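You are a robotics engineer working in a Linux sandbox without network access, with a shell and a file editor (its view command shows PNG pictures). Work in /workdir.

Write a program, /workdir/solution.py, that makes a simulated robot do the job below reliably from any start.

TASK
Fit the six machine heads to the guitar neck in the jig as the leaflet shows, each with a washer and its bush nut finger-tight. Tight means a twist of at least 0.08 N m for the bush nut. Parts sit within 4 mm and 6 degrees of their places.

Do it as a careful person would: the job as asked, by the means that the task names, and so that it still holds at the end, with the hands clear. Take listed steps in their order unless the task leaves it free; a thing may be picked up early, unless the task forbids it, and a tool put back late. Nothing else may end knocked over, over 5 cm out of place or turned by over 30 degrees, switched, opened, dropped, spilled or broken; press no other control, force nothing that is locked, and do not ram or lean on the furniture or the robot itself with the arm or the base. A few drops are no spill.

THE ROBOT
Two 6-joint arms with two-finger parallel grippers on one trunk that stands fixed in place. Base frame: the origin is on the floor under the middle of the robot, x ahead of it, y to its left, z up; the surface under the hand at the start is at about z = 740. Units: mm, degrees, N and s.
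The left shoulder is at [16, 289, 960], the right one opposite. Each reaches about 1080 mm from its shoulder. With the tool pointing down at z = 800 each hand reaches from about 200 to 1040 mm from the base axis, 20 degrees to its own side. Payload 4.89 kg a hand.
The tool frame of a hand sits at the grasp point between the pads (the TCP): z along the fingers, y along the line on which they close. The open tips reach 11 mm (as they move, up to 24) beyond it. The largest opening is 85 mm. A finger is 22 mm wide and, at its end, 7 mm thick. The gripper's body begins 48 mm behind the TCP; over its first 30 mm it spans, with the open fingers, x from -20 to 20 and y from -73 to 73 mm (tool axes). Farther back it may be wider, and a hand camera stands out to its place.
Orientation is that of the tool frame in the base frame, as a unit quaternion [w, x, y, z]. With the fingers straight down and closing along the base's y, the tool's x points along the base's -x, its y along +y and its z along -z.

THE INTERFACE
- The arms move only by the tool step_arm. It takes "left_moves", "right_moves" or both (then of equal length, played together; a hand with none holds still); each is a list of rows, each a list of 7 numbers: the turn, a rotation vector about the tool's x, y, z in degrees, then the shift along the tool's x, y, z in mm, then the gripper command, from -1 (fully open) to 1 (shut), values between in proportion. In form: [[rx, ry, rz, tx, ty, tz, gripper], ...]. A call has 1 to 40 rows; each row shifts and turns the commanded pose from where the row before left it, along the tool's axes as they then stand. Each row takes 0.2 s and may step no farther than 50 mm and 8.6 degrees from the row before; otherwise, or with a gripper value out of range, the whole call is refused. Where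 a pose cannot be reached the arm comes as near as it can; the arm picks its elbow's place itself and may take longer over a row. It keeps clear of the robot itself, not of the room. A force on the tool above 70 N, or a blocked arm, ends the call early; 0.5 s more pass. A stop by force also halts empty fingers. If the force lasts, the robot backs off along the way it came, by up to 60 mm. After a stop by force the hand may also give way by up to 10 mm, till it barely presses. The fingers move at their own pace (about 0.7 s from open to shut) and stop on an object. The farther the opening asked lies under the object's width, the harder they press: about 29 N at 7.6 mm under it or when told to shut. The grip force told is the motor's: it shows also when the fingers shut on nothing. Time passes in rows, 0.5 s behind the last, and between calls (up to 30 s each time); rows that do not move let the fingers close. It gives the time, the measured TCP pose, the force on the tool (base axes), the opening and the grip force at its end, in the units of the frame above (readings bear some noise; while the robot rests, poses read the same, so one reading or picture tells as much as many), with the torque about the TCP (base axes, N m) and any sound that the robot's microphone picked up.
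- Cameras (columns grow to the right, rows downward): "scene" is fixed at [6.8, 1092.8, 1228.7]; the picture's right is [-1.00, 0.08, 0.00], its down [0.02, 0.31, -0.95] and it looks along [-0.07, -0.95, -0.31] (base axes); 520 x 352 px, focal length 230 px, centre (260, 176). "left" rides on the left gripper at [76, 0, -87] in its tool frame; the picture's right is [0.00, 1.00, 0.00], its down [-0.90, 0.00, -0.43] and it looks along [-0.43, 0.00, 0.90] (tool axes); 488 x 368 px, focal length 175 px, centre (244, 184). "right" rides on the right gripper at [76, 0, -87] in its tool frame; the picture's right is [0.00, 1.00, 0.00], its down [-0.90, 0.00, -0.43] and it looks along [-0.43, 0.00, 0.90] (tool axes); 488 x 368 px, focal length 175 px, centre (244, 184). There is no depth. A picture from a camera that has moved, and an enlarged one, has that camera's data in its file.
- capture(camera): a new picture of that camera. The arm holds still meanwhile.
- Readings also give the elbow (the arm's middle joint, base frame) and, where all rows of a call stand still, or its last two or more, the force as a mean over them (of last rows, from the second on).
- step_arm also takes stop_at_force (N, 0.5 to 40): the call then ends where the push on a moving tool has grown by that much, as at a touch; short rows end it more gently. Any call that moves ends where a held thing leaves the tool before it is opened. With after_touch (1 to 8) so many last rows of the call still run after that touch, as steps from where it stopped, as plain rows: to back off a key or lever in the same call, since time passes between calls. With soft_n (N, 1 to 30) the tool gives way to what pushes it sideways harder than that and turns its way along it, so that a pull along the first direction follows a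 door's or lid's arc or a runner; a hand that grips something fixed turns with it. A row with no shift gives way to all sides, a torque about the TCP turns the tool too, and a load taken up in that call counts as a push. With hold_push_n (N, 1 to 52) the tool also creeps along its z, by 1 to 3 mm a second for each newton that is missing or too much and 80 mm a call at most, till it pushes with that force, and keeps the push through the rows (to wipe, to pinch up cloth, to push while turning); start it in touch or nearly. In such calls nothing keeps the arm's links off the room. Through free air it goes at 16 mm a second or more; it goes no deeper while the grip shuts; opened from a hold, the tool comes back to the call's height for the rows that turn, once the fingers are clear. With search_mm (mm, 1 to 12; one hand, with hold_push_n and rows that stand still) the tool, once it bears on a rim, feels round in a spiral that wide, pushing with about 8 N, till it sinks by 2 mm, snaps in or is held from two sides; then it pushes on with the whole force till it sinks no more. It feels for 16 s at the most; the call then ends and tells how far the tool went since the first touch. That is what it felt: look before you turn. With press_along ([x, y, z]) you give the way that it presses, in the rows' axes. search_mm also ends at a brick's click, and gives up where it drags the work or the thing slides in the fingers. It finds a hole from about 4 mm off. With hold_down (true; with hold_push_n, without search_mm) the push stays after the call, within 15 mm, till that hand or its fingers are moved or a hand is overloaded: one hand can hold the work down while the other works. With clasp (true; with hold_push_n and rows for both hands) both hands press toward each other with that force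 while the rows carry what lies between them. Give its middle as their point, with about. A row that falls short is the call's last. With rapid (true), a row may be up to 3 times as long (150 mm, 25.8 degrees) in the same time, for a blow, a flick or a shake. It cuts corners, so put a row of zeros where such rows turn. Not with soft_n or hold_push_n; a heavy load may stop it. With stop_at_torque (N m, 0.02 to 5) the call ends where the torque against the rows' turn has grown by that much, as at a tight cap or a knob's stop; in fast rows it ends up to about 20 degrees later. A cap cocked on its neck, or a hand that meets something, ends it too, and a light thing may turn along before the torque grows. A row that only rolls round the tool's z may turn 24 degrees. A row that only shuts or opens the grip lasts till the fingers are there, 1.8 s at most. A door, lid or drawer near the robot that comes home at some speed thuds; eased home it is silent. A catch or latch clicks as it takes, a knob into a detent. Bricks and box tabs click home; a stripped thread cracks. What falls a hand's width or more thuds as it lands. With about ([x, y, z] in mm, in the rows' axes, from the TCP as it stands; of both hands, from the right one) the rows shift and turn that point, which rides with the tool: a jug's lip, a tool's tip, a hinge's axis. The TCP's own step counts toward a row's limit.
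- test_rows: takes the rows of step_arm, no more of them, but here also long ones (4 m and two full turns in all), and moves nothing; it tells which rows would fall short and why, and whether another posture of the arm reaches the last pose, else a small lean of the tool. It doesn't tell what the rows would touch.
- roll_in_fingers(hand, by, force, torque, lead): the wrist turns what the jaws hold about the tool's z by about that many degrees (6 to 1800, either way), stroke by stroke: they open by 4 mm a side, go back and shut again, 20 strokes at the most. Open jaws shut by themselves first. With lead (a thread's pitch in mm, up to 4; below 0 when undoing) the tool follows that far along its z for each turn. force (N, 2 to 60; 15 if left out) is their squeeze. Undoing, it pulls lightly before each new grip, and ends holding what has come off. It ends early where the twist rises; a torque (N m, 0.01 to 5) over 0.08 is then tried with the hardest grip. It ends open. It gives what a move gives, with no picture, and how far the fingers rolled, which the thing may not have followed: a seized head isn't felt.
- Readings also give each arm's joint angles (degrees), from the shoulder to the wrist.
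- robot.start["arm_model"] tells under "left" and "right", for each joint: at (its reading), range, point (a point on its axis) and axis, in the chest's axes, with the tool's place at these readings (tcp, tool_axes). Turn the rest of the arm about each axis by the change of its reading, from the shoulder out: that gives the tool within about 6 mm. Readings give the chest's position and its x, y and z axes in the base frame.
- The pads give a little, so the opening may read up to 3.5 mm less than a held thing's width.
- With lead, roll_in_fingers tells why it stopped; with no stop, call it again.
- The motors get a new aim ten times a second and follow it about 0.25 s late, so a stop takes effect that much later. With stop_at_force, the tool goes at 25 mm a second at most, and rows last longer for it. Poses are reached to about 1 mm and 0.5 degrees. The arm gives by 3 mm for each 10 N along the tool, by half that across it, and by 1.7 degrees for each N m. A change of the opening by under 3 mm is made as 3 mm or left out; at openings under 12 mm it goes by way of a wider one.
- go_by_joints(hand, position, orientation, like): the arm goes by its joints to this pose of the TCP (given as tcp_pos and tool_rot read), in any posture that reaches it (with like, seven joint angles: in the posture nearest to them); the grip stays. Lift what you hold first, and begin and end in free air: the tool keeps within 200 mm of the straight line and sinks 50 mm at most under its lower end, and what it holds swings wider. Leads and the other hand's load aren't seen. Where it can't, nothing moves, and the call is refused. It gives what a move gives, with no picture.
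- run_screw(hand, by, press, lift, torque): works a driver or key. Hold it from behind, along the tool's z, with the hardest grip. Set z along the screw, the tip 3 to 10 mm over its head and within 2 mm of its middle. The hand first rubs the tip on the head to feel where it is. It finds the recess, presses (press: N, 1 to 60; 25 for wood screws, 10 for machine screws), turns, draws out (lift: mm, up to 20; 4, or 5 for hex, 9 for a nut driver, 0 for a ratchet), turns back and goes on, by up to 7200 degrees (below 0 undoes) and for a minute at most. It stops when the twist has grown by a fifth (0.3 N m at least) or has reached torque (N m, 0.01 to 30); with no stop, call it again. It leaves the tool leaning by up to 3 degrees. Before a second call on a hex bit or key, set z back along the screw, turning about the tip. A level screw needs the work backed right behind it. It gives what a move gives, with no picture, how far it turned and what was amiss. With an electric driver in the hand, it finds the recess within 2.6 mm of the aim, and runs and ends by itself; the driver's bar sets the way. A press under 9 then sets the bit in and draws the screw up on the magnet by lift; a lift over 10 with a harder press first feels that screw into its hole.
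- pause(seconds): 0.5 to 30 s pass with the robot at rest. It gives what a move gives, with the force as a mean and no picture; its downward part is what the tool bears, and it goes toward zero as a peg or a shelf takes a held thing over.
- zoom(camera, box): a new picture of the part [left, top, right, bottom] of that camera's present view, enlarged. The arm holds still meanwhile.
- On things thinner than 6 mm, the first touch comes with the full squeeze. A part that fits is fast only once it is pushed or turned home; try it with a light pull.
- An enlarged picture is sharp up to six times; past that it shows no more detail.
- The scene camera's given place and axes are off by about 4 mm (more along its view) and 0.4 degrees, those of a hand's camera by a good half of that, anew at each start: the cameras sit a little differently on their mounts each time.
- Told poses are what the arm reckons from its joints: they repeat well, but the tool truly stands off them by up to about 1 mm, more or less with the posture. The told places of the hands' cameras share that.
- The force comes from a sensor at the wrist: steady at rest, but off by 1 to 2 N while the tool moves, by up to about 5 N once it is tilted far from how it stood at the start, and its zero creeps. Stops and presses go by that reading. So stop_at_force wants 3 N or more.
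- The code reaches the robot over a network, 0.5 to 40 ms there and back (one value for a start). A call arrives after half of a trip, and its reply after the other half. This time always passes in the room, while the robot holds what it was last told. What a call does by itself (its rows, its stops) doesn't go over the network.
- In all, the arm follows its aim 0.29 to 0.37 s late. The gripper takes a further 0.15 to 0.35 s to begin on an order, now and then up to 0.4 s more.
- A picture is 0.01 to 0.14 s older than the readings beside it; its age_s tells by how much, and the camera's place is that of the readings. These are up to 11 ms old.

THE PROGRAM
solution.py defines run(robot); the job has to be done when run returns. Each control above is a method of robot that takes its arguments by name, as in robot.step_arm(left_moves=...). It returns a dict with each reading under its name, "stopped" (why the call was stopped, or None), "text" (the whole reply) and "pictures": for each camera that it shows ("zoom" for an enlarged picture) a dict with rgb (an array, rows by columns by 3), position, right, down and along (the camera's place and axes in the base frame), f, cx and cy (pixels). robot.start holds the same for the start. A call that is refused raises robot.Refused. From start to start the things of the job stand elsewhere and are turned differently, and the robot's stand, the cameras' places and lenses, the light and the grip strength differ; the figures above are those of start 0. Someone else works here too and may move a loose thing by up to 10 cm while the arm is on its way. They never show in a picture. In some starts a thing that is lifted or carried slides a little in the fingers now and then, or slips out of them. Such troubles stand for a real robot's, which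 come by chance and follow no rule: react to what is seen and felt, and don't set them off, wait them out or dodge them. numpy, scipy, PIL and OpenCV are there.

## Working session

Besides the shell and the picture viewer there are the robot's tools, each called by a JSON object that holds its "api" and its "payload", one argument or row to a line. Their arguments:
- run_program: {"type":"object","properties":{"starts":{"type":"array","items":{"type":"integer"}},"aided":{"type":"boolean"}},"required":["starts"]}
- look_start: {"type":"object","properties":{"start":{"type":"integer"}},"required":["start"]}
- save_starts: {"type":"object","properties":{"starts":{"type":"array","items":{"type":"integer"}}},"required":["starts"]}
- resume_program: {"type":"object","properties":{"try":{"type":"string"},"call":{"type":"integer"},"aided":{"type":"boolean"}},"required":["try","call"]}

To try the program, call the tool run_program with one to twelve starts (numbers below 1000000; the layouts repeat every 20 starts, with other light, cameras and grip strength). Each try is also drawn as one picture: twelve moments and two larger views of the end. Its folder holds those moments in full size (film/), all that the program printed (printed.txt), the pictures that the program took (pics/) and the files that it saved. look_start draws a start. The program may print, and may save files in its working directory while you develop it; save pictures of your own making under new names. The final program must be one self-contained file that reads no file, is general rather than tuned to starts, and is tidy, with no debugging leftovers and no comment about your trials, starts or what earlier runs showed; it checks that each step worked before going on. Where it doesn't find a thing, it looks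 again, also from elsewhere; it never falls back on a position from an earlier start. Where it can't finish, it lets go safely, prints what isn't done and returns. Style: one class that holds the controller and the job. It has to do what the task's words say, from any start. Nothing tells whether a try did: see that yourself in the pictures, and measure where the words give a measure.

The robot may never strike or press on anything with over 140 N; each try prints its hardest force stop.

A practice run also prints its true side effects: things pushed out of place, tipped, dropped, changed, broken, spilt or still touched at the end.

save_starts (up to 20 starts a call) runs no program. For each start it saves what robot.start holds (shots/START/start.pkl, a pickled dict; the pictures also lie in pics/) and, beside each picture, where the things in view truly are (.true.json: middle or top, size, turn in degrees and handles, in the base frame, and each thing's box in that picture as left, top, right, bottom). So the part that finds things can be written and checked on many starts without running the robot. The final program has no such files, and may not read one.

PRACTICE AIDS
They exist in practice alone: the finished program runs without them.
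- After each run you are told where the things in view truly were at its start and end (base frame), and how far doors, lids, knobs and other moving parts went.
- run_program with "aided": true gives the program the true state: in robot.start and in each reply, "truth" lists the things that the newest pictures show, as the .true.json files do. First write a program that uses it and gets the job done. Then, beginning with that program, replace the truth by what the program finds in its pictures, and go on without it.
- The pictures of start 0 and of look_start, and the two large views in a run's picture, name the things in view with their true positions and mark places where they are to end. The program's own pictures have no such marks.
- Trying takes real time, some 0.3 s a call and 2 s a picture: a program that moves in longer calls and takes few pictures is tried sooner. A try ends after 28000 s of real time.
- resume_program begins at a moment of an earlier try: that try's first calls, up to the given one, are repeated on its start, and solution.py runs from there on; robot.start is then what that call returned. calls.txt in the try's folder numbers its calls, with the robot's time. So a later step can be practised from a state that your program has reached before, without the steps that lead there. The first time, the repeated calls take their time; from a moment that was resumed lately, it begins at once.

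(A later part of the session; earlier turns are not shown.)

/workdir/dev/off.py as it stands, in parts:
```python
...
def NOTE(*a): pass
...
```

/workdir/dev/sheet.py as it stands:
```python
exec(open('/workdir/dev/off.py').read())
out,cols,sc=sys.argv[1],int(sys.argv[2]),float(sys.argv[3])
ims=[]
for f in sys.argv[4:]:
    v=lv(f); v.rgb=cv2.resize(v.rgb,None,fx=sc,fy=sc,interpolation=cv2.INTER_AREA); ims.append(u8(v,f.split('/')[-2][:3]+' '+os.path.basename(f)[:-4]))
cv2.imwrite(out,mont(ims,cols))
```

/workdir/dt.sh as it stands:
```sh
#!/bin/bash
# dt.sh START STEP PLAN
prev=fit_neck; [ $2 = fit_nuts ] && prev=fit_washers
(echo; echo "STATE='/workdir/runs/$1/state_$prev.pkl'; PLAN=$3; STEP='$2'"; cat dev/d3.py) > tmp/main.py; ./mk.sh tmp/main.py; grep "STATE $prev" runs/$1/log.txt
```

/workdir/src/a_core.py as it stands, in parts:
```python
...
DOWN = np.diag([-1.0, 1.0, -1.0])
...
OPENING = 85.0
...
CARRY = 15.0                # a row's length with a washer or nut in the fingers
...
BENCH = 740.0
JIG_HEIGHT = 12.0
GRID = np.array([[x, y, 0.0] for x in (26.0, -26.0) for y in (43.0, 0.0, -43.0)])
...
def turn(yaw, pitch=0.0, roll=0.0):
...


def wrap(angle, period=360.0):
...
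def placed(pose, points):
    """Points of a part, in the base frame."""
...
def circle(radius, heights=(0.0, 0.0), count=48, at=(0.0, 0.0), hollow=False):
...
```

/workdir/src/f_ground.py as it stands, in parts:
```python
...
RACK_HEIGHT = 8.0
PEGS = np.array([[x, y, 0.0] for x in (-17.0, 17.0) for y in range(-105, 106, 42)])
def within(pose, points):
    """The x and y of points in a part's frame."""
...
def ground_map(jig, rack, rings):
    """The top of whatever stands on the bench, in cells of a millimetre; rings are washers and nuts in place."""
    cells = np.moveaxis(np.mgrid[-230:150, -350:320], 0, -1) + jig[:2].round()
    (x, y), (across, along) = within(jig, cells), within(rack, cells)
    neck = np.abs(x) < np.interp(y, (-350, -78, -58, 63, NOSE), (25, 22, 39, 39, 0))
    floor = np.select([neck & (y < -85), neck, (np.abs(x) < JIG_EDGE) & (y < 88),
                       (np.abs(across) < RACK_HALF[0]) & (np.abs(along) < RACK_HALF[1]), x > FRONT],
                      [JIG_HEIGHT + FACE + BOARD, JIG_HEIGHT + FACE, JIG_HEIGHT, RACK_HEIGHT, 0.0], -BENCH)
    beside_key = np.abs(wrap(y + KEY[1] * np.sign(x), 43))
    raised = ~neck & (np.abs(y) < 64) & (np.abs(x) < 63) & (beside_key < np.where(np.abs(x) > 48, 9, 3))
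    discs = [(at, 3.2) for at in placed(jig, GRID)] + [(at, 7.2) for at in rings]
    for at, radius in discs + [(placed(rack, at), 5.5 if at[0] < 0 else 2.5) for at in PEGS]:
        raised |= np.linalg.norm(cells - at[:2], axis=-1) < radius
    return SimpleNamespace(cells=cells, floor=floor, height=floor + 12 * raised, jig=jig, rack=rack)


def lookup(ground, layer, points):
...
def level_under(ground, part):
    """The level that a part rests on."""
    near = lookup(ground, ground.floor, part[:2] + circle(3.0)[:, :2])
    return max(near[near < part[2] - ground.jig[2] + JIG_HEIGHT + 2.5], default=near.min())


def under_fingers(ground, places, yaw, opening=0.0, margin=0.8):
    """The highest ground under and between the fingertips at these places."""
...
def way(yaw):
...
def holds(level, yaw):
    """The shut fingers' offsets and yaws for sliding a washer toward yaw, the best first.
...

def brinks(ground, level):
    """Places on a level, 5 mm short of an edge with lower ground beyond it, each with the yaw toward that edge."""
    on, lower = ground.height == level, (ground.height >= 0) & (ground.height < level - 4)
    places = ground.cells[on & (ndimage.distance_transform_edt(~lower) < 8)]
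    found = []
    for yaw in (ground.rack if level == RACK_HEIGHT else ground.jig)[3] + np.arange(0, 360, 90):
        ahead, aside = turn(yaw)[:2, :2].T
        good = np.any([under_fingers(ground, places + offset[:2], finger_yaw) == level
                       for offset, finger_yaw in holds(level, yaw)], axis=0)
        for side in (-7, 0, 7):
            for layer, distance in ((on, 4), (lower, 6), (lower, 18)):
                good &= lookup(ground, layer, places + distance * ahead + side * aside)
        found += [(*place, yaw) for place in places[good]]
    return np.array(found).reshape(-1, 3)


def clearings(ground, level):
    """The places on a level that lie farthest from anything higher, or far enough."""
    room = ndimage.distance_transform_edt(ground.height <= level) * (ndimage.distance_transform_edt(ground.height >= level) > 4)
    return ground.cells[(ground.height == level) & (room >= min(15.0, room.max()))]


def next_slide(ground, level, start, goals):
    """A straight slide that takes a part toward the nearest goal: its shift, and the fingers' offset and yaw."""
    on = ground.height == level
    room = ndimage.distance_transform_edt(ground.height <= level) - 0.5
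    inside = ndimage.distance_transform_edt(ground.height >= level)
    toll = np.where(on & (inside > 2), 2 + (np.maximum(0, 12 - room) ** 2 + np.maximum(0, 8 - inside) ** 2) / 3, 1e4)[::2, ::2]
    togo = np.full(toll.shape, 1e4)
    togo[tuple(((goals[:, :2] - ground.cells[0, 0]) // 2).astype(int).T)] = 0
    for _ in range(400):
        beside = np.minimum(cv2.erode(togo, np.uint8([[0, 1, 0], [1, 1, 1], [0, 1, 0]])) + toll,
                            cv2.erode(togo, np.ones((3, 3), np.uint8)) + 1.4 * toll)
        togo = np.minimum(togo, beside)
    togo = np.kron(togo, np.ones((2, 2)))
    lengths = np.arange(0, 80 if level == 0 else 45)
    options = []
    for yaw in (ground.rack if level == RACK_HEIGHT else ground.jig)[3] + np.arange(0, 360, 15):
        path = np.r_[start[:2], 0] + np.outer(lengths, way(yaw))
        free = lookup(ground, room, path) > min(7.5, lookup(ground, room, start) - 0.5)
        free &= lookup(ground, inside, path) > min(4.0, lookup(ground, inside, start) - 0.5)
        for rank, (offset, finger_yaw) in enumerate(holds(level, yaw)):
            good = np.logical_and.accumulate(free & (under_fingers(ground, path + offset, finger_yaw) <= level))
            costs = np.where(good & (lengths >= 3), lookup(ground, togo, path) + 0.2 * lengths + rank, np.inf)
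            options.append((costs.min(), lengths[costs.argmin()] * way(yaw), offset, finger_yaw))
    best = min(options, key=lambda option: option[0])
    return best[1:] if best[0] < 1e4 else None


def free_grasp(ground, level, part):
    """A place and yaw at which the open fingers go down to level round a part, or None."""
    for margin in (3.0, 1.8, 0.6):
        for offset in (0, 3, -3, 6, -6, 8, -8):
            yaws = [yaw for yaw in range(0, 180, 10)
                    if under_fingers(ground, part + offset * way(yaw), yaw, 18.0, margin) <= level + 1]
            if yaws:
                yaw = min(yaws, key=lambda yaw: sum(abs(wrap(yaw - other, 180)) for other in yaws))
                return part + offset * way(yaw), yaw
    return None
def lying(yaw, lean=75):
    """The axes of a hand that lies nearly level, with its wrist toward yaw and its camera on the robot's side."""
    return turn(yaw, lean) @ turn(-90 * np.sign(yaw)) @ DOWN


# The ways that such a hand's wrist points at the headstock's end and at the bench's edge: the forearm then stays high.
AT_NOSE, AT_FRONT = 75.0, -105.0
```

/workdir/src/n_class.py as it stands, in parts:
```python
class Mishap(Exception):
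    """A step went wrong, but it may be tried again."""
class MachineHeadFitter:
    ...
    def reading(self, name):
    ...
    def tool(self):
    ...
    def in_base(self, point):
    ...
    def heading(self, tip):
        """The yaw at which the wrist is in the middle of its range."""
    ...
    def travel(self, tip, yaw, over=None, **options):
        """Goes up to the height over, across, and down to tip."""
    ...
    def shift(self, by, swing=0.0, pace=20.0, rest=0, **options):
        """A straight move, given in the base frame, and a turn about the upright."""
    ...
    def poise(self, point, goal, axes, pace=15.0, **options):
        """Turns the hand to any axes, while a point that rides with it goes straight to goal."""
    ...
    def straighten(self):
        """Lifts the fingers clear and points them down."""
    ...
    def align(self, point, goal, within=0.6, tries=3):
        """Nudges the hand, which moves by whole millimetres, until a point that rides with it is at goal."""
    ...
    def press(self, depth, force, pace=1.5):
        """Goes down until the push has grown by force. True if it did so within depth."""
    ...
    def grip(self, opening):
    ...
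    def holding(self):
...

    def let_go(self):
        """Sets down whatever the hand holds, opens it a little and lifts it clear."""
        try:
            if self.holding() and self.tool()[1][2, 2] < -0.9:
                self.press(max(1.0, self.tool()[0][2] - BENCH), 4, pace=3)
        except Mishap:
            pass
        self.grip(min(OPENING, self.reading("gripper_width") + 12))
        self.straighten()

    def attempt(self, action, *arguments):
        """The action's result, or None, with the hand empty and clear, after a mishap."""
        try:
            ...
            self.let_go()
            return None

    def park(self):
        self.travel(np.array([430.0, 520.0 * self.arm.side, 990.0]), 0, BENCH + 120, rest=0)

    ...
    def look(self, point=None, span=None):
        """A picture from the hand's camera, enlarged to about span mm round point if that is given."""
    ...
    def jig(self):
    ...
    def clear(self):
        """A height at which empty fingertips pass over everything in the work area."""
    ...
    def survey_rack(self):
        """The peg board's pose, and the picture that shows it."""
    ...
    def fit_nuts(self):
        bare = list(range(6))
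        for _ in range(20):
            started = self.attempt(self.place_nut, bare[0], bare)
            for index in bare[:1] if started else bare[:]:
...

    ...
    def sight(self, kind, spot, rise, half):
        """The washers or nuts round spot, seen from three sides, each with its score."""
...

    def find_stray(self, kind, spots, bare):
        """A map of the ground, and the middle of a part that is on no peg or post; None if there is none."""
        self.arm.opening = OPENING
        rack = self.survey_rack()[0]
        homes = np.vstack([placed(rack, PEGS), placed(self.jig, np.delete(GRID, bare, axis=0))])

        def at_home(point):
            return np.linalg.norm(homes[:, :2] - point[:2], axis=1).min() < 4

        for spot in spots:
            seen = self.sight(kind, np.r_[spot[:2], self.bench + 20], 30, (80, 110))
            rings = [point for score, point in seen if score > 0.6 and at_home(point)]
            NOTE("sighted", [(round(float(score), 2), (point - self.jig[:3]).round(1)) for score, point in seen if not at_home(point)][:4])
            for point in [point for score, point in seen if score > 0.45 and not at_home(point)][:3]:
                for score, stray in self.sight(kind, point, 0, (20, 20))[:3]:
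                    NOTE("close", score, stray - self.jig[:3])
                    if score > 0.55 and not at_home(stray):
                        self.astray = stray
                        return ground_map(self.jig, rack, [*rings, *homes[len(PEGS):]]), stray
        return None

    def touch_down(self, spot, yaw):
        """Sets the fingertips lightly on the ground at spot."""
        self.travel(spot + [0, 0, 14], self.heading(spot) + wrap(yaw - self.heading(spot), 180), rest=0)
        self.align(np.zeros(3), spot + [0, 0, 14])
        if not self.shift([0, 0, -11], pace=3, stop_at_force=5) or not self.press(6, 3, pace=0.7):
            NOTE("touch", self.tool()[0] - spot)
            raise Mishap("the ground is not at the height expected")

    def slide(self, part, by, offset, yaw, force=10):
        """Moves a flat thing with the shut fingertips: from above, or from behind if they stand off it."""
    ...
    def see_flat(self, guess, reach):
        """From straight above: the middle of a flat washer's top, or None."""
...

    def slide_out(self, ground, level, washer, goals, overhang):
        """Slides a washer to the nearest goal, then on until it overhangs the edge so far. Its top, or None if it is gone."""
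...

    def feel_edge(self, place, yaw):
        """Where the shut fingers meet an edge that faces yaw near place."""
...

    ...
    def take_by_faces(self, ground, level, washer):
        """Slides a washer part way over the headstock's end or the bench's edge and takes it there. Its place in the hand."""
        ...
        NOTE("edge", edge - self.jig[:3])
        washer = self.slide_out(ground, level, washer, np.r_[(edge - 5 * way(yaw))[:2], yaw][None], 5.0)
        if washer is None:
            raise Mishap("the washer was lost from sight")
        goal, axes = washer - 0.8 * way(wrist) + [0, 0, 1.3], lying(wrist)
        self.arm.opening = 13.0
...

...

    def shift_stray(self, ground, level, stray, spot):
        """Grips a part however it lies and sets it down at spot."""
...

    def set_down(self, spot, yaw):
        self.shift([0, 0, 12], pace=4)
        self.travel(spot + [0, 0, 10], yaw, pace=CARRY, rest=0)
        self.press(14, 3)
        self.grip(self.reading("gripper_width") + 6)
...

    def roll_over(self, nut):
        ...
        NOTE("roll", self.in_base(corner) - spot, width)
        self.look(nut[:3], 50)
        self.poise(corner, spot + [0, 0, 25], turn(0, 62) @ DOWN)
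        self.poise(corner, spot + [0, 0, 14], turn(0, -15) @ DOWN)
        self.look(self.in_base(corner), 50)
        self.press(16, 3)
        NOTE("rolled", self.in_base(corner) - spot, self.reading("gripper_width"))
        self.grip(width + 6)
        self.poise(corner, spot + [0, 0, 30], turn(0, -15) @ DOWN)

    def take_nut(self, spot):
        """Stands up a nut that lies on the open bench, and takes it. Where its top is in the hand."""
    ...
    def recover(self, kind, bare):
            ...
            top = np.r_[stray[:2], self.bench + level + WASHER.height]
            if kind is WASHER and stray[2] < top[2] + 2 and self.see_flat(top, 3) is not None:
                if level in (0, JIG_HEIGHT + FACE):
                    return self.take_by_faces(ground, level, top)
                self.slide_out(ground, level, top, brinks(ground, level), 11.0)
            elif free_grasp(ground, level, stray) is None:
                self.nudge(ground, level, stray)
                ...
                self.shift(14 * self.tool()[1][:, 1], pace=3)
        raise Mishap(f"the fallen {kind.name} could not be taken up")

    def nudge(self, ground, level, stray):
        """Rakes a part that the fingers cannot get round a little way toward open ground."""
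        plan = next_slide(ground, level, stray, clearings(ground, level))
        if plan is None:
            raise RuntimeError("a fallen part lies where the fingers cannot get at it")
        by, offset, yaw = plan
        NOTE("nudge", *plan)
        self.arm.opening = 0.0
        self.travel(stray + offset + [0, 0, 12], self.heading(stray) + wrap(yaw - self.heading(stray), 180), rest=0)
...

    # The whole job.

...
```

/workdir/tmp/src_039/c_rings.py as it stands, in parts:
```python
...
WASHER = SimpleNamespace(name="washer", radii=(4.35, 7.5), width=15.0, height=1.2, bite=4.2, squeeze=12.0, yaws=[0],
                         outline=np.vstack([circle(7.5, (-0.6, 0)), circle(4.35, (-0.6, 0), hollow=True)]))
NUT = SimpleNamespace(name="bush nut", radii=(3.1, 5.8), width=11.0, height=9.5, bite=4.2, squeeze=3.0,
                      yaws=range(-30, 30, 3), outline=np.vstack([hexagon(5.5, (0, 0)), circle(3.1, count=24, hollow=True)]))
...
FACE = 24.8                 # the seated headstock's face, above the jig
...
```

```bash
cd /workdir && cp -r src tmp/src_043 && python3 - <<'EOF'
import re
p='src/f_ground.py'; s=open(p).read()
a=s.index('def brinks'); b=s.index('def clearings')
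s=s[:a]+'''def landings(ground, level):
    """The places on lower ground where a washer that is slid off a level can come to lie flat."""
    return ground.cells[(ground.height >= 0) & (ndimage.distance_transform_edt(ground.height < level) > 9.5)]


'''+s[b:]
a=s.index('def next_slide'); b=s.index('def free_grasp')
s=s[:a]+'''def next_slide(ground, level, start, goals):
    """A straight slide that takes a part toward the nearest goal: its shift, and the fingers' offset and yaw."""
    lowest = min(level, lookup(ground, ground.height, goals).min())
    room, inside, on, off = (ndimage.distance_transform_edt(cells) for cells in (
        ground.height <= level, ground.height >= max(0, lowest), ground.height >= level, ground.height < level))
    toll = 2 + (np.maximum(0, 12.5 - room) ** 2 + np.maximum(0, 8 - inside) ** 2) / 3
    toll = np.where((room > 0) & (inside > 2), toll, 1e4)[::2, ::2]
    togo = np.full(toll.shape, 1e4)
    togo[tuple(((goals[:, :2] - ground.cells[0, 0]) // 2).astype(int).T)] = 0
    for _ in range(400):
        beside = np.minimum(cv2.erode(togo, np.uint8([[0, 1, 0], [1, 1, 1], [0, 1, 0]])) + toll,
                            cv2.erode(togo, np.ones((3, 3), np.uint8)) + 1.4 * toll)
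        togo = np.minimum(togo, beside)
    togo = np.where((on > 3) | (off > 8), np.kron(togo, np.ones((2, 2))), 1e4)
    lengths = np.arange(0, 80 if level == 0 else 45)
    options = []
    for yaw in (ground.rack if level == RACK_HEIGHT else ground.jig)[3] + np.arange(0, 360, 15):
        path = np.r_[start[:2], 0] + np.outer(lengths, way(yaw))
        free = lookup(ground, room, path) > min(8.0, lookup(ground, room, start) - 0.5)
        free &= lookup(ground, inside, path) > min(4.0, lookup(ground, inside, start) - 0.5)
        for rank, (offset, finger_yaw) in enumerate(holds(level, yaw)):
            good = free & (under_fingers(ground, path + offset, finger_yaw) <= level)
            good &= under_fingers(ground, path + offset, finger_yaw, margin=-3) == level
            costs = np.where(np.logical_and.accumulate(good) & (lengths >= 3),
                             lookup(ground, togo, path) + 0.2 * lengths + rank, np.inf)
            options.append((costs.min(), lengths[costs.argmin()] * way(yaw), offset, finger_yaw))
    best = min(options, key=lambda option: option[0])
    if best[0] >= 1e4:
        raise RuntimeError("a fallen part lies where the fingers cannot get at it")
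    return best[1:]


'''+s[b:]
s=s.replace('''    return None
def lying''','''    return None


def lying''')
open(p,'w').write(s)

p='src/n_class.py'; s=open(p).read()
a=s.index('    def let_go'); b=s.index('    def attempt')
s=s[:a]+'''    def let_go(self):
        """Sets down whatever the hand holds, and lifts the hand clear."""
        if self.holding():
            try:
                if self.tool()[1][2, 2] < -0.9:
                    self.press(max(1.0, self.tool()[0][2] - BENCH), 4, pace=3)
            except Mishap:
                pass
            self.grip(min(OPENING, self.reading("gripper_width") + 10))
        self.straighten()

'''+s[b:]
a=s.index('    def find_stray'); b=s.index('    def touch_down')
s=s[:a]+'''    def find_stray(self, kind, spots, bare):
        """A map of the ground, and the middle of a part that is on no peg or post; None if there is none."""
        self.arm.opening = OPENING
        rack = self.survey_rack()[0]
        homes = np.vstack([placed(rack, PEGS), placed(self.jig, np.delete(GRID, bare, axis=0))])
        ground = ground_map(self.jig, rack, homes[len(PEGS):])

        def at_home(point):
            return np.linalg.norm(homes[:, :2] - point[:2], axis=1).min() < 4

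        def likely(seen, least):
            """A faint sighting counts only in the open, where no other edges can have made it."""
            return [point for score, point in seen if not at_home(point) and score > (least if lookup(
                ground, ground.height, point[:2] + circle(3.5)[:, :2]).max() < point[2] - self.bench else 0.55)]

        for spot in spots:
            seen = self.sight(kind, np.r_[spot[:2], self.bench + 20], 30, (80, 110))
            rings = [point for score, point in seen if score > 0.6 and at_home(point)]
            NOTE("sighted", [(round(float(score), 2), (point - self.jig[:3]).round(1)) for score, point in seen if not at_home(point)][:4])
            for point in likely(seen, 0.4)[:3]:
                close = self.sight(kind, point, 0, (20, 20))
                NOTE("close", [(round(float(score), 2), (point - self.jig[:3]).round(1)) for score, point in close][:3])
                for stray in likely(close, 0.43):
                    self.astray = stray
                    return ground_map(self.jig, rack, [*rings, *homes[len(PEGS):]]), stray
        return None

'''+s[b:]
a=s.index('    def slide_out'); b=s.index('    def feel_edge')
s=s[:a]+'''    def slide_out(self, ground, level, washer, edge, yaw):
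        """Draws a washer along its level until it juts 5 mm over an edge that faces yaw. The middle of its top."""
        reach = 4
        for _ in range(30):
            washer = self.see_flat(washer, reach)
            if washer is None:
                raise Mishap("the washer was lost from sight")
            beyond, aside = within(np.r_[edge, yaw], washer)
            short = 5 - WASHER.radii[1] - beyond
            if -3 < short < 0.7 and abs(aside) < (3 if level else 10):
                return washer
            if 0 < short < 6 and abs(aside) < (3 if level else 10):
                plan = (short + 0.5) * way(yaw), np.zeros(3), yaw
            else:
                plan = next_slide(ground, level, washer, (edge - 5 * way(yaw))[None])
            NOTE("slide", short, *plan)
            self.slide(washer - [0, 0, WASHER.height], *plan, force=10 if level else 18)
            washer, reach = washer + 0.85 * plan[0], 4 + 0.2 * np.linalg.norm(plan[0])
        raise Mishap("the washer could not be slid to an edge")

'''+s[b:]
s=s.replace('''        washer = self.slide_out(ground, level, washer, np.r_[(edge - 5 * way(yaw))[:2], yaw][None], 5.0)
        if washer is None:
            raise Mishap("the washer was lost from sight")
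''','''        washer = self.slide_out(ground, level, washer, edge, yaw)
''')
s=s.replace('''            if kind is WASHER and stray[2] < top[2] + 2 and self.see_flat(top, 3) is not None:
                if level in (0, JIG_HEIGHT + FACE):
                    return self.take_by_faces(ground, level, top)
                self.slide_out(ground, level, top, brinks(ground, level), 11.0)
''','''            top = self.see_flat(top, 3) if kind is WASHER and stray[2] < top[2] + 2 else None
            if top is not None and level in (0, JIG_HEIGHT + FACE):
                return self.take_by_faces(ground, level, top)
            if top is not None:
                plan = next_slide(ground, level, top, landings(ground, level))
                NOTE("push off", *plan)
                self.slide(top - [0, 0, WASHER.height], *plan)
''')
s=s.replace('''        plan = next_slide(ground, level, stray, clearings(ground, level))
        if plan is None:
            raise RuntimeError("a fallen part lies where the fingers cannot get at it")
        by, offset, yaw = plan
        NOTE("nudge", *plan)
''','''        by, offset, yaw = next_slide(ground, level, stray, clearings(ground, level))
        NOTE("nudge", by, offset, yaw)
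''')
s=s.replace('''        bare = list(range(6))
        for _ in range(20):
            started''','''        bare, self.stock, self.astray = list(range(6)), [], None
        for _ in range(20):
            started''')
open(p,'w').write(s)
EOF
./dt.sh 021_start12 fit_nuts "[0.35,0.45,0.2]"
```

```text
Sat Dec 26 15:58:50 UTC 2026
[349.1 #234] STATE fit_washers
```

{"api": "resume_program", "payload": {
  "try": "021_start12",
  "call": 234
}}

```text
start 12: the program ran to its end; ended at 562 s after 149 calls; force stops 0; side effects: none; picture: runs/044_start12/film.png
truly, at the start (base frame, mm): guitar neck middle [740.0, -253.0, 779.0], turned -91.0 degrees; machine head middle [480.0, -122.0, 759.0], turned 72.0 degrees; machine head middle [443.0, -196.0, 759.0], turned 94.0 degrees; washer middle [458.0, 107.0, 757.0], turned -98.0 degrees; machine head middle [488.0, -242.0, 759.0], turned 86.0 degrees; washer middle [453.0, 66.0, 757.0], turned -98.0 degrees; machine head middle [454.0, -303.0, 759.0], turned 101.0 degrees; washer middle [447.0, 24.0, 757.0], turned -98.0 degrees; machine head middle [453.0, -367.0, 759.0], turned -111.0 degrees; washer middle [442.0, -17.0, 757.0], turned -98.0 degrees; machine head middle [451.0, -464.0, 759.0], turned 150.0 degrees; washer middle [436.0, -59.0, 757.0], turned -98.0 degrees; bush nut middle [498.0, 145.0, 753.0], turned -98.0 degrees; bush nut middle [492.0, 103.0, 753.0], turned -98.0 degrees; bush nut middle [487.0, 61.0, 753.0], turned -98.0 degrees; bush nut middle [481.0, 20.0, 753.0], turned -98.0 degrees
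truly, at the end (base frame, mm): guitar neck middle [597.0, -180.0, 777.0], turned -90.0 degrees; machine head middle [636.0, 12.0, 771.0], turned -90.0 degrees; machine head middle [557.0, 15.0, 771.0], turned 90.0 degrees; bush nut middle [498.0, 145.0, 753.0], turned -98.0 degrees; bush nut middle [492.0, 103.0, 753.0], turned -98.0 degrees; bush nut middle [487.0, 61.0, 753.0], turned -98.0 degrees; bush nut middle [481.0, 20.0, 753.0], turned -98.0 degrees; bush nut middle [450.0, 226.0, 745.0], turned -121.0 degrees; peg board middle [467.0, 43.0, 749.0], turned -98.0 degrees; white parts box lid flap middle [602.0, 315.0, 741.0], turned to 0.0 degrees (shut 90.0, open 0.0); white parts box right lid wing middle [500.0, 409.0, 741.0], turned to 0.0 degrees (shut 90.0, open 0.0); white parts box lid middle [602.0, 413.0, 741.0], turned to 0.0 degrees (shut 90.0, open 0.0); white parts box right back ear middle [490.0, 515.0, 741.0], turned to 0.0 degrees (shut 90.0, open 0.0); white parts box left lid wing middle [704.0, 409.0, 741.0], turned to 0.0 degrees (shut 90.0, open 0.0); white parts box back wall middle [602.0, 515.0, 741.0], turned to -0.0 degrees (shut 90.0, open 0.0); white parts box left back ear middle [714.0, 515.0, 741.0], turned to 0.0 degrees (shut 90.0, open 0.0)
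truly, parts that move: white parts box lid flap turns from 90 (shut) to 0 (open) degrees: 0 at the start, 0 to 0 on the way, 0 at the end; white parts box right lid wing turns from 90 (shut) to 0 (open) degrees: 0 at the start, 0 to 0 on the way, 0 at the end; white parts box lid turns from 90 (shut) to 0 (open) degrees: 0 at the start, 0 to 0 on the way, 0 at the end; white parts box right back ear turns from 90 (shut) to 0 (open) degrees: 0 at the start, 0 to 0 on the way, 0 at the end; white parts box left lid wing turns from 90 (shut) to 0 (open) degrees: 0 at the start, 0 to 0 on the way, 0 at the end; white parts box back wall turns from 90 (shut) to 0 (open) degrees: -0 at the start, -0 to -0 on the way, -0 at the end; white parts box left back ear turns from 90 (shut) to 0 (open) degrees: 0 at the start, 0 to 0 on the way, 0 at the end
[367.3 #246] DROP bush nut [-75.97 -65.65  52.47]
[367.3 #246] MISHAP place_nut the held thing left the tool [-55.22 -44.27  52.3 ] 18.5
[409.1 #282] STRAY bush nut [-81.04 -72.05  -3.  ] 0.0
[450.8 #307] PLACED 0 34.72 0.81
[467.8 #318] DROP bush nut [-60.4  -45.73  52.29]
[467.8 #318] MISHAP place_nut the held thing left the tool [-35.22 -32.97  52.2 ] 18.5
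[498.1 #345] STRAY bush nut [-80.19 -45.02  -5.75] 0.0
Traceback (most recent call last):
  File "solution.py", line 1703, in run
    try: getattr(j, STEP)()
         ~~~~~~~~~~~~~~~~^^
  File "solution.py", line 1281, in fit_nuts
    started = self.attempt(self.place_nut, bare[0], bare)
  File "solution.py", line 730, in attempt
    return action(*arguments)
  File "solution.py", line 1190, in place_nut
    point = self.recover(NUT, bare) if ring is None else self.pick_ring(NUT, ring)
            ~~~~~~~~~~~~^^^^^^^^^^^
  File "solution.py", line 1582, in recover
    return self.take_nut(spot)
           ~~~~~~~~~~~~~^^^^^^
  File "solution.py", line 1525, in take_nut
    view = self.look_down(spot, spot[2] + 30, 110, ahead=40)
  File "solution.py", line 776, in look_down
    self.hover(point, height, yaw, ahead)
    ~~~~~~~~~~^^^^^^^^^^^^^^^^^^^^^^^^^^^
  File "solution.py", line 773, in hover
    self.travel(tip, yaw, rest=3)
    ~~~~~~~~~~~^^^^^^^^^^^^^^^^^^
  File "solution.py", line 659, in travel
    return self.move(*stations, (tip, yaw), **options)
           ~~~~~~~~~^^^^^^^^^^^^^^^^^^^^^^^^^^^^^^^^^^
  File "solution.py", line 651, in move
    return self.step(self.rows_through(poses) + [STILL] * rest, **options)
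           ~~~~~~~~~^^^^^^^^^^^^^^^^^^^^^^^^^^^^^^^^^^^^^^^^^^^^^^^^^^^^^^
  File "solution.py", line 620, in step
    self.reply = self.robot.step_arm(**{self.arm.name + "_moves": moves}, **options)
                 ~~~~~~~~~~~~~~~~~~~^^^^^^^^^^^^^^^^^^^^^^^^^^^^^^^^^^^^^^^^^^^^^^^^
  File "solution.py", line 1627, in f
    out = a(**k); s._j.calls += 1
Refused: row 1 steps farther than a row can; nothing moved
```

```bash
cd /workdir && cat runs/044_start12/log.txt | cut -c1-260; ls runs/044_start12 | grep -E "take_nut|roll"; python3 dev/sheet.py tmp/s1.png 3 1 runs/044_start12/v*take_nut* runs/044_start12/v*roll* runs/044_start12/v345*; tail -12 runs/044_start12/calls.txt | cut -c1-200
```

```text
[351.1 #236] inspect 0 [-0.3   0.52] 0.98
[353.7 #238] rack [-129.96  -14.09   -4.     -7.58   -0.      0.  ] 0.75
[353.7 #238] survey bush nut 6
[367.3 #246] DROP bush nut [-75.97 -65.65  52.47]
[367.3 #246] MISHAP place_nut the held thing left the tool [-55.22 -44.27  52.3 ] 18.5
[370.6 #249] nut 0 30.37 0.39
[372.7 #251] nut 1 30.52 0.39
[374.9 #253] nut 2 30.38 0.37
[377.2 #255] nut 3 30.75 0.38
[379.3 #257] nut 4 30.38 0.38
[381.4 #259] nut 5 30.53 0.36
[384.0 #261] inspect 0 [-0.3  0.6] 0.99
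[393.2 #268] inspect 0 [0.08 0.  ] 0.99
[395.8 #270] rack [-130.02  -13.99   -4.     -7.57   -0.      0.  ] 0.77
[402.7 #276] sighted [(1.05, array([-80.8, -72.2,  -3.8]))]
[409.1 #282] close [(1.04, array([-81. , -72.1,  -3. ]))]
[409.1 #282] STRAY bush nut [-81.04 -72.05  -3.  ] 0.0
[417.2 #287] stray gripped 10.9
[430.4 #293] rest upright [-140.13  169.81  -12.     -0.08   -0.      0.  ] [np.float64(0.97), np.float64(0.64), np.float64(0.46)]
[442.9 #300] held [ 0.07 -0.    0.  ] 0.9 10.9
[450.8 #307] nut 0 34.72 0.81
[450.8 #307] PLACED 0 34.72 0.81
[453.1 #309] inspect 1 [-0.22 -0.15] 0.98
[455.7 #311] rack [-129.74  -14.18   -4.     -7.55   -0.      0.  ] 0.77
[455.7 #311] survey bush nut 5
[467.8 #318] DROP bush nut [-60.4  -45.73  52.29]
[467.8 #318] MISHAP place_nut the held thing left the tool [-35.22 -32.97  52.2 ] 18.5
[470.7 #321] nut 1 30.07 0.38
[472.9 #323] nut 2 30.45 0.37
[475.3 #325] nut 3 30.67 0.41
[477.4 #327] nut 4 30.23 0.38
[479.6 #329] nut 5 30.53 0.38
[482.1 #331] inspect 1 [-0.22 -0.15] 0.98
[484.7 #333] rack [-130.2   -14.28   -4.     -7.64   -0.      0.  ] 0.79
[491.6 #339] sighted [(1.01, array([-80.3, -44.5,  -4.2])), (0.47, array([-115.7,    8.7,  -15.5])), (0.0, array([-88.2,  54.2,  31.8]))]
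[498.1 #345] close [(1.1, array([-80.2, -45. ,  -5.8]))]
[498.1 #345] STRAY bush nut [-80.19 -45.02  -5.75] 0.0
[505.4 #350] stray gripped 13.5
[518.2 #356] rest on its side [-137.93  168.71  -12.    317.92   -0.      0.  ] [np.float64(0.33), np.float64(0.35), np.float64(0.87)]
[539.9 #367] rest on its side [-141.13  169.01  -12.     -0.08   -0.      0.  ] [np.float64(0.38), np.float64(0.34), np.float64(0.91)]
[553.0 #375] roll [-0.42 -0.08  1.01] 12.9
[559.6 #380] rolled [ 0.62 -0.03  7.  ] 12.9
v293_take_nut.pkl
v356_take_nut.pkl
v367_take_nut.pkl
v376_roll_over.pkl
v379_roll_over.pkl
371 547.5 s step_arm
372 548.4 s step_arm
373 550.7 s step_arm
374 551.5 s step_arm
375 553.0 s step_arm
376 553.0 s zoom
377 554.2 s step_arm
378 557.7 s step_arm
379 557.7 s zoom
380 559.6 s step_arm
381 560.9 s step_arm
382 562.1 s step_arm
```

View /workdir/tmp/s1.png

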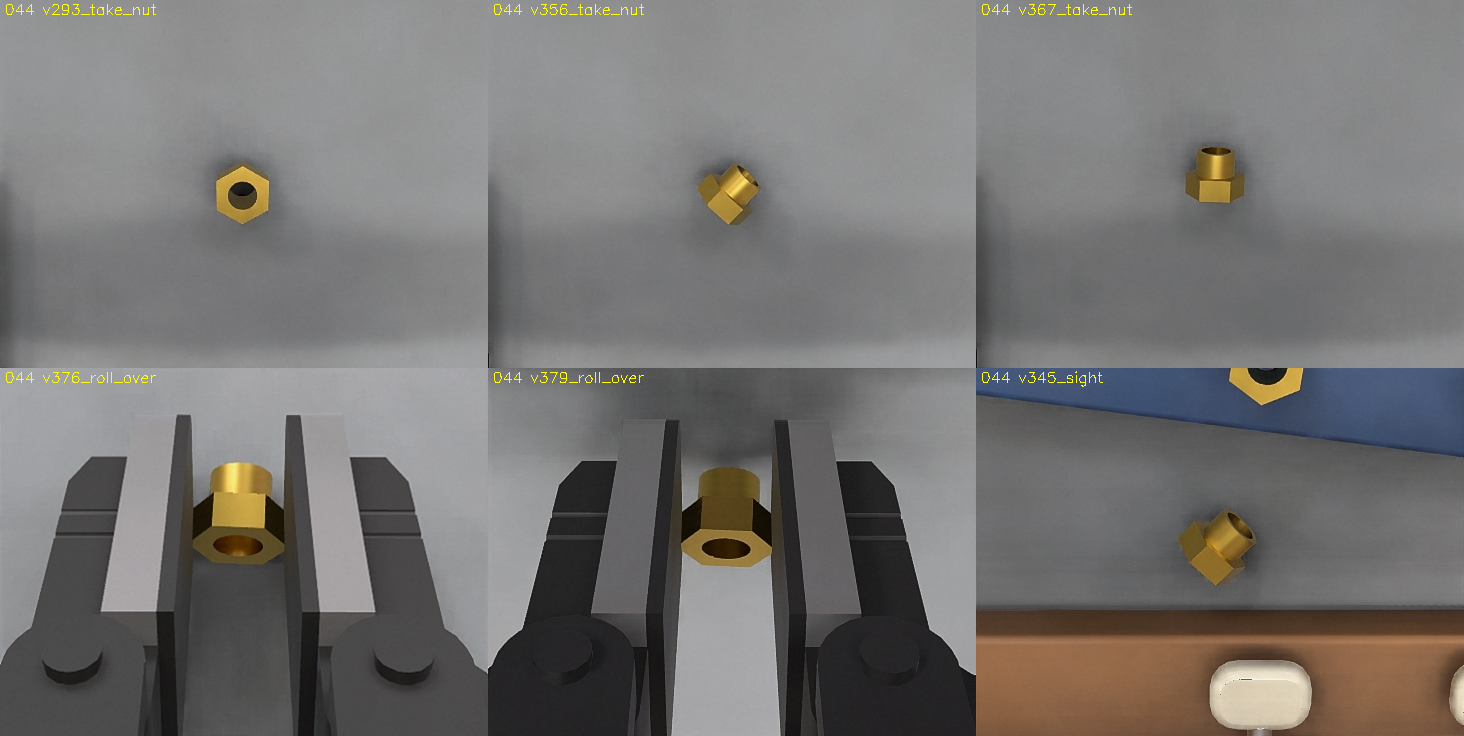

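```bash
cd /workdir && python3 - <<'EOF'
p='src/n_class.py'; s=open(p).read()
s=s.replace('''        self.poise(corner, spot + [0, 0, 30], turn(0, -15) @ DOWN)
''','''        self.straighten()
''')
s=s.replace('''        self.look(nut[:3], 50)
''','').replace('''        self.look(self.in_base(corner), 50)
''','')
open(p,'w').write(s)
EOF
./dt.sh 021_start12 fit_nuts "[0.45,0.2,0.6,0.05,0.8,0.3]"
```

```text
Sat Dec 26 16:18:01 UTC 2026
[349.1 #234] STATE fit_washers
```

{"api": "resume_program", "payload": {
  "try": "021_start12",
  "call": 234
}}

```text
start 12: the program ran to its end; ended at 691 s after 224 calls; force stops 0; side effects: none; picture: runs/045_start12/film.png
truly, at the start (base frame, mm): guitar neck middle [740.0, -253.0, 779.0], turned -91.0 degrees; machine head middle [480.0, -122.0, 759.0], turned 72.0 degrees; machine head middle [443.0, -196.0, 759.0], turned 94.0 degrees; washer middle [458.0, 107.0, 757.0], turned -98.0 degrees; machine head middle [488.0, -242.0, 759.0], turned 86.0 degrees; washer middle [453.0, 66.0, 757.0], turned -98.0 degrees; machine head middle [454.0, -303.0, 759.0], turned 101.0 degrees; washer middle [447.0, 24.0, 757.0], turned -98.0 degrees; machine head middle [453.0, -367.0, 759.0], turned -111.0 degrees; washer middle [442.0, -17.0, 757.0], turned -98.0 degrees; machine head middle [451.0, -464.0, 759.0], turned 150.0 degrees; washer middle [436.0, -59.0, 757.0], turned -98.0 degrees; bush nut middle [498.0, 145.0, 753.0], turned -98.0 degrees; bush nut middle [492.0, 103.0, 753.0], turned -98.0 degrees; bush nut middle [487.0, 61.0, 753.0], turned -98.0 degrees; bush nut middle [481.0, 20.0, 753.0], turned -98.0 degrees
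truly, at the end (base frame, mm): guitar neck middle [597.0, -180.0, 777.0], turned -90.0 degrees; machine head middle [636.0, 12.0, 771.0], turned -90.0 degrees; washer middle [571.0, 14.0, 778.0], turned -97.0 degrees; machine head middle [557.0, 101.0, 771.0], turned 90.0 degrees; washer middle [570.0, 57.0, 778.0], turned -97.0 degrees; machine head middle [557.0, 15.0, 771.0], turned 90.0 degrees; washer middle [571.0, 100.0, 778.0], turned -98.0 degrees; machine head middle [557.0, 58.0, 771.0], turned 90.0 degrees; washer middle [623.0, 13.0, 778.0], turned -94.0 degrees; machine head middle [636.0, 98.0, 771.0], turned -90.0 degrees; washer middle [623.0, 57.0, 778.0], turned -99.0 degrees; machine head middle [636.0, 56.0, 771.0], turned -90.0 degrees; washer middle [622.0, 100.0, 778.0], turned -98.0 degrees; bush nut middle [546.0, 17.0, 765.0], turned -90.0 degrees; peg board middle [467.0, 43.0, 749.0], turned -98.0 degrees; neck stand middle [740.0, -262.0, 753.0], turned -91.0 degrees
[398.2 #269] DROP bush nut [-55.37 -44.05  52.16]
[398.2 #269] MISHAP place_nut the held thing left the tool [-34.87 -22.51  51.7 ] 18.5
[431.2 #298] STRAY bush nut [-96.45 -74.67  -6.5 ] 0.0
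[552.0 #359] PLACED 0 34.87 0.83
[568.5 #370] DROP bush nut [-97.01 -65.42  51.58]
[568.5 #370] MISHAP place_nut the held thing left the tool [-72.18 -52.86  51.7 ] 18.5
[598.9 #397] STRAY bush nut [-113.25  -74.73    5.25] 8.0
[646.6 #422] PLACED 1 34.65 0.83
[663.1 #433] DROP bush nut [-30.75 -40.73  52.04]
[663.1 #433] MISHAP place_nut the held thing left the tool [ -2.32 -41.52  51.9 ] 18.5
[690.6 #458] STRAY bush nut [-51.3  -39.78  17.25] 12.0
[690.6 #458] ENDED a fallen part lies where the fingers cannot get at it
```

```bash
cd /workdir && grep -vE "\] (nut|inspect|rack) " runs/045_start12/log.txt | cut -c1-260; python3 dev/sheet.py tmp/s1.png 3 1 runs/045_start12/v*take_nut* runs/045_start12/v397* runs/045_start12/v45[468]*
```

```text
[385.7 #262] survey bush nut 6
[398.2 #269] DROP bush nut [-55.37 -44.05  52.16]
[398.2 #269] MISHAP place_nut the held thing left the tool [-34.87 -22.51  51.7 ] 18.5
[424.5 #292] sighted [(1.05, array([-95.7, -74.1,  -4. ])), (0.45, array([-115.4,    6.9,  -14.2]))]
[431.2 #298] close [(1.09, array([-96.5, -74.7,  -6.5])), (0.22, array([-113.7,  -79.2,  -10. ]))]
[431.2 #298] STRAY bush nut [-96.45 -74.67  -6.5 ] 0.0
[438.7 #303] stray gripped 13.2
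[452.2 #309] rest on its side [-140.33  170.81  -12.    143.92   -0.      0.  ] [np.float64(0.32), np.float64(0.32), np.float64(0.79)]
[484.0 #321] rest on its side [-139.73  175.91  -12.     17.92   -0.      0.  ] [np.float64(0.36), np.float64(0.35), np.float64(0.91)]
[504.0 #332] rest on its side [-140.73  170.01  -12.     -0.08   -0.      0.  ] [np.float64(0.37), np.float64(0.34), np.float64(0.91)]
[514.2 #338] roll [-0.32 -0.47  1.21] 12.9
[520.8 #341] rolled [0.52 0.32 7.  ] 12.9
[527.6 #346] rest upright [-146.63  170.61  -12.    -30.08   -0.      0.  ] [np.float64(0.98), np.float64(0.64), np.float64(0.51)]
[545.0 #353] held [ 0.3   0.07 -0.  ] 0.91 10.9
[552.0 #359] PLACED 0 34.87 0.83
[556.9 #363] survey bush nut 5
[568.5 #370] DROP bush nut [-97.01 -65.42  51.58]
[568.5 #370] MISHAP place_nut the held thing left the tool [-72.18 -52.86  51.7 ] 18.5
[592.5 #391] sighted [(0.99, array([-113. ,  -74.9,    4.5]))]
[598.9 #397] close [(0.92, array([-113.3,  -74.7,    5.2]))]
[598.9 #397] STRAY bush nut [-113.25  -74.73    5.25] 8.0
[606.9 #402] stray gripped 12.5
[620.7 #408] rest upright [-138.83  170.11  -12.      2.92   -0.      0.  ] [np.float64(0.97), np.float64(0.64), np.float64(0.44)]
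[633.6 #415] held [ 0.15 -0.   -0.  ] 0.91 10.9
[637.7 #420] STOP step_arm stopped in row 1 (left hand): it sank and bears again, or is held from two sides; the commanded pose is now the measured one
[637.7 #420] TEXT step_arm the left tool went since the first touch: [-0.2, 1.7, 0.0]
[645.3 #420] searched [-0.43  1.54 -2.68]
[646.6 #422] PLACED 1 34.65 0.83
[651.5 #426] survey bush nut 4
[663.1 #433] DROP bush nut [-30.75 -40.73  52.04]
[663.1 #433] MISHAP place_nut the held thing left the tool [ -2.32 -41.52  51.9 ] 18.5
[684.4 #452] sighted [(1.13, array([-50.8, -39.9,  17.2]))]
[690.6 #458] close [(1.08, array([-51.3, -39.8,  17.2]))]
[690.6 #458] STRAY bush nut [-51.3  -39.78  17.25] 12.0
[690.6 #458] ENDED a fallen part lies where the fingers cannot get at it
```

View /workdir/tmp/s1.png

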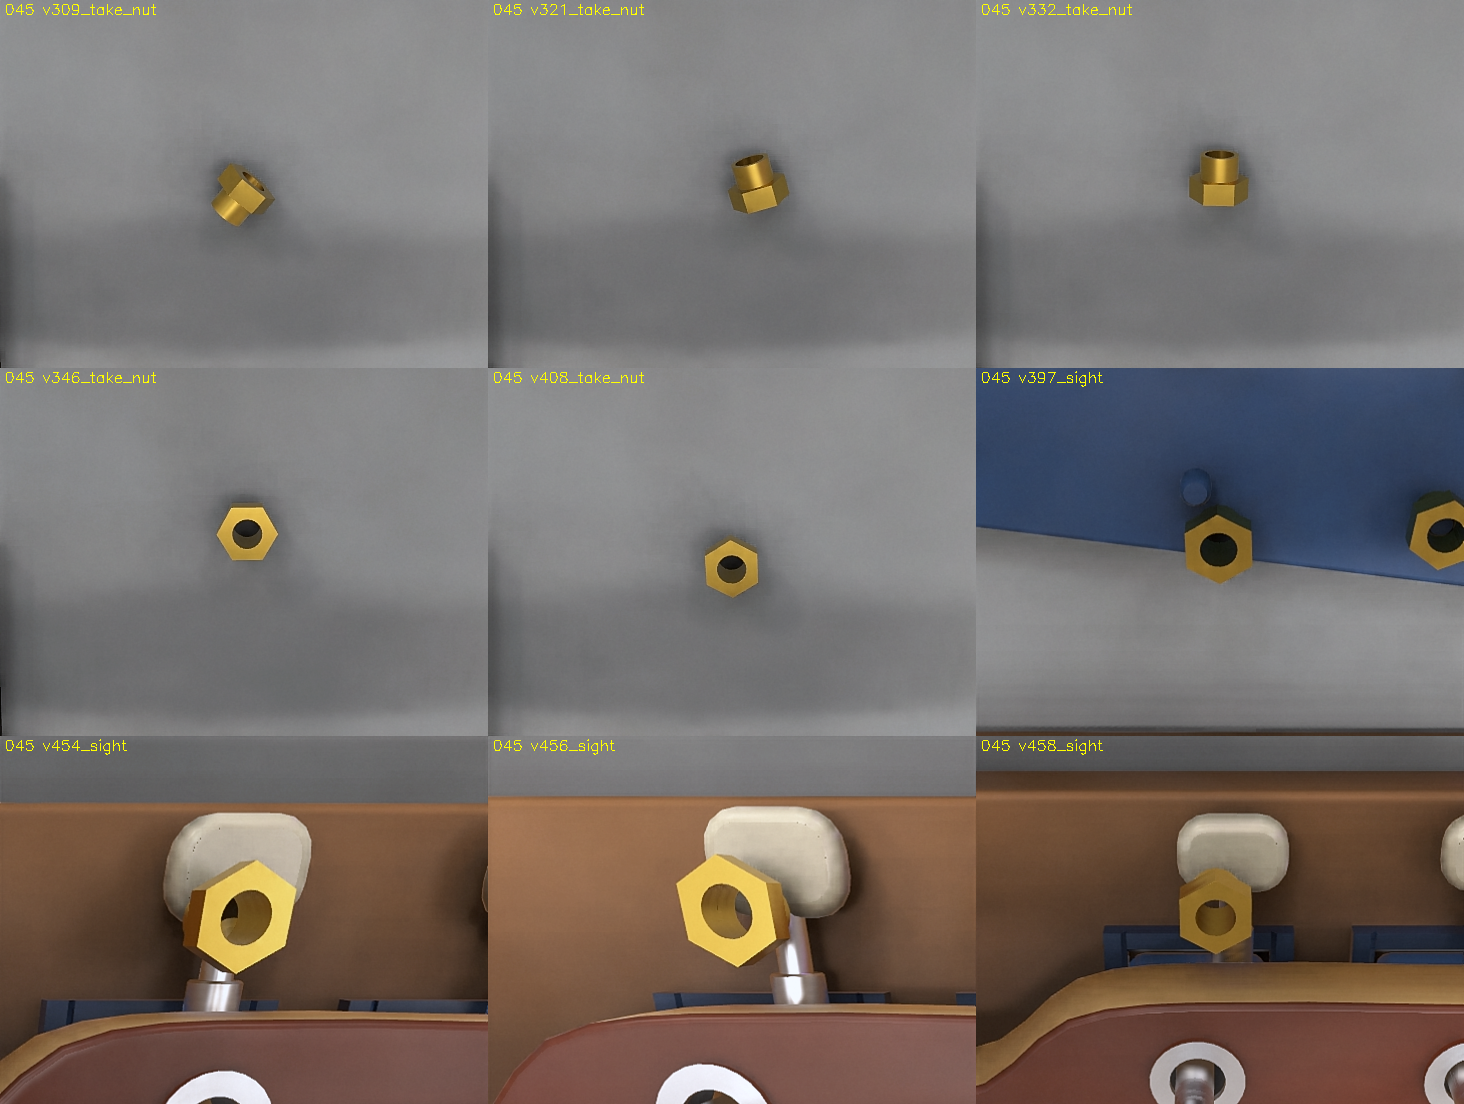

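```bash
cd /workdir && python3 - <<'EOF'
p='src/f_ground.py'; s=open(p).read()
a=s.index('def clearings'); b=s.index('def next_slide')
s=s[:a]+s[b:]
a=s.index('def free_grasp'); b=s.index('def lying')
s=s[:a]+'''def free_grasp(ground, level, part):
    """A place and yaw at which the open fingertips get round a part and well below its middle, or None."""
    middle = part[2] - ground.bench
    for margin, depth in ((3.0, 7), (1.8, 7), (1.8, 3), (0.6, 3)):
        low = max(middle - depth, level + 1)
        for offset in (0, 3, -3, 6, -6, 8, -8):
            yaws = [yaw for yaw in range(0, 180, 10) if under_fingers(ground, part + offset * way(yaw), yaw, 18.0, margin) < low]
            if yaws:
                yaw = min(yaws, key=lambda yaw: sum(abs(wrap(yaw - other, 180)) for other in yaws))
                return part + offset * way(yaw) + [0, 0, low - middle], yaw
    return None


def way_out(ground, level, part):
    """A stroke from above that rakes a part toward open ground: its shift, and the fingers' offset and yaw."""
    room = ndimage.distance_transform_edt(ground.height <= level)
    options = []
    for yaw in range(0, 360, 15):
        path = part + np.outer(np.arange(15), way(yaw))
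        for rank, (offset, finger_yaw) in enumerate(holds(0, yaw)):
            if under_fingers(ground, path + offset, finger_yaw).max() < part[2] - ground.bench + 4.5:
                options.append((lookup(ground, room, path).mean() - rank / 10, path[-1] - part, offset, finger_yaw))
    if not options:
        raise RuntimeError("a fallen part lies where the fingers cannot get at it")
    return max(options, key=lambda option: option[0])[1:]


'''+s[b:]
s=s.replace('''    raised = ~neck & (np.abs(y) < 64) & (np.abs(x) < 63) & (beside_key < np.where(np.abs(x) > 48, 9, 3))
''','''    height = floor + 9.5 * (~neck & (np.abs(y) < 64) & (np.abs(x) < 63) & (beside_key < np.where(np.abs(x) > 48, 9, 3)))
''')
s=s.replace('''        raised |= np.linalg.norm(cells - at[:2], axis=-1) < radius
    return SimpleNamespace(cells=cells, floor=floor, height=floor + 12 * raised, jig=jig, rack=rack)''','''        height = np.where(np.linalg.norm(cells - at[:2], axis=-1) < radius, floor + 13, height)
    return SimpleNamespace(cells=cells, floor=floor, height=height, bench=jig[2] - JIG_HEIGHT, jig=jig, rack=rack)''')
s=s.replace("near < part[2] - ground.jig[2] + JIG_HEIGHT + 2.5","near < part[2] - ground.bench + 2.5")
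open(p,'w').write(s)

p='src/n_class.py'; s=open(p).read()
a=s.index('    def shift_stray'); b=s.index('    def set_down')
s=s[:a]+'''    def shift_stray(self, place, yaw, spot):
        """Grips a part however it lies and sets it down at spot."""
        self.arm.opening = 18.0
        self.travel(place + [0, 0, 16], self.heading(place) + wrap(yaw - self.heading(place), 180), rest=0)
        self.align(np.zeros(3), place + [0, 0, 16])
        if self.press(16, 4):
            self.shift([0, 0, 1])
        NOTE("stray reached", self.tool()[0] - place)
        if self.grip(0.0) < 0.5:
            raise Mishap("the fingers closed on nothing")
        NOTE("stray gripped", self.reading("gripper_width"))
        self.set_down(spot, self.yaw())

'''+s[b:]
a=s.index('            elif free_grasp'); b=s.index('        raise Mishap(f"the fallen')
s=s[:a]+'''            elif grasp is None:
                self.rake(stray, *way_out(ground, level, stray))
            else:
                spot = placed(self.jig, (-140, max(within(self.jig, ground.rack)[1] + 170, 170), -JIG_HEIGHT))
                self.shift_stray(*grasp, spot + (grasp[0] - stray) * [1, 1, 0])
                if kind is NUT:
                    return self.take_nut(spot)
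                self.shift(14 * self.tool()[1][:, 1], pace=3)
'''+s[b:]
s=s.replace('''            if top is not None and level in (0, JIG_HEIGHT + FACE):''','''            grasp = free_grasp(ground, level, stray)
            if top is not None and level in (0, JIG_HEIGHT + FACE):''')
a=s.index('    def nudge'); b=s.index('    # The whole job')
s=s[:a]+'''    def rake(self, part, by, offset, yaw):
        """Draws a part that the fingers cannot get round with their tips."""
        NOTE("rake", by, offset, yaw)
        self.arm.opening = 0.0
        self.travel(part + offset + [0, 0, 14], self.heading(part) + wrap(yaw - self.heading(part), 180), rest=0)
        self.align(np.zeros(3), part + offset + [0, 0, 14])
        self.press(20, 3)
        self.shift(by, pace=3, hold_push_n=4)

'''+s[b:]
s=s.replace('''        self.travel(spot + [0, 0, 10], yaw, pace=CARRY, rest=0)
        self.press(14, 3)''','''        self.travel(spot + [0, 0, 14], yaw, pace=CARRY, rest=0)
        self.press(18, 3)''')
open(p,'w').write(s)
EOF
./dt.sh 021_start12 fit_nuts "[0.6,0.05,0.8,0.3,0.55,0.5]"
```

```text
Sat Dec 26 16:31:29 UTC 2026
[349.1 #234] STATE fit_washers
```

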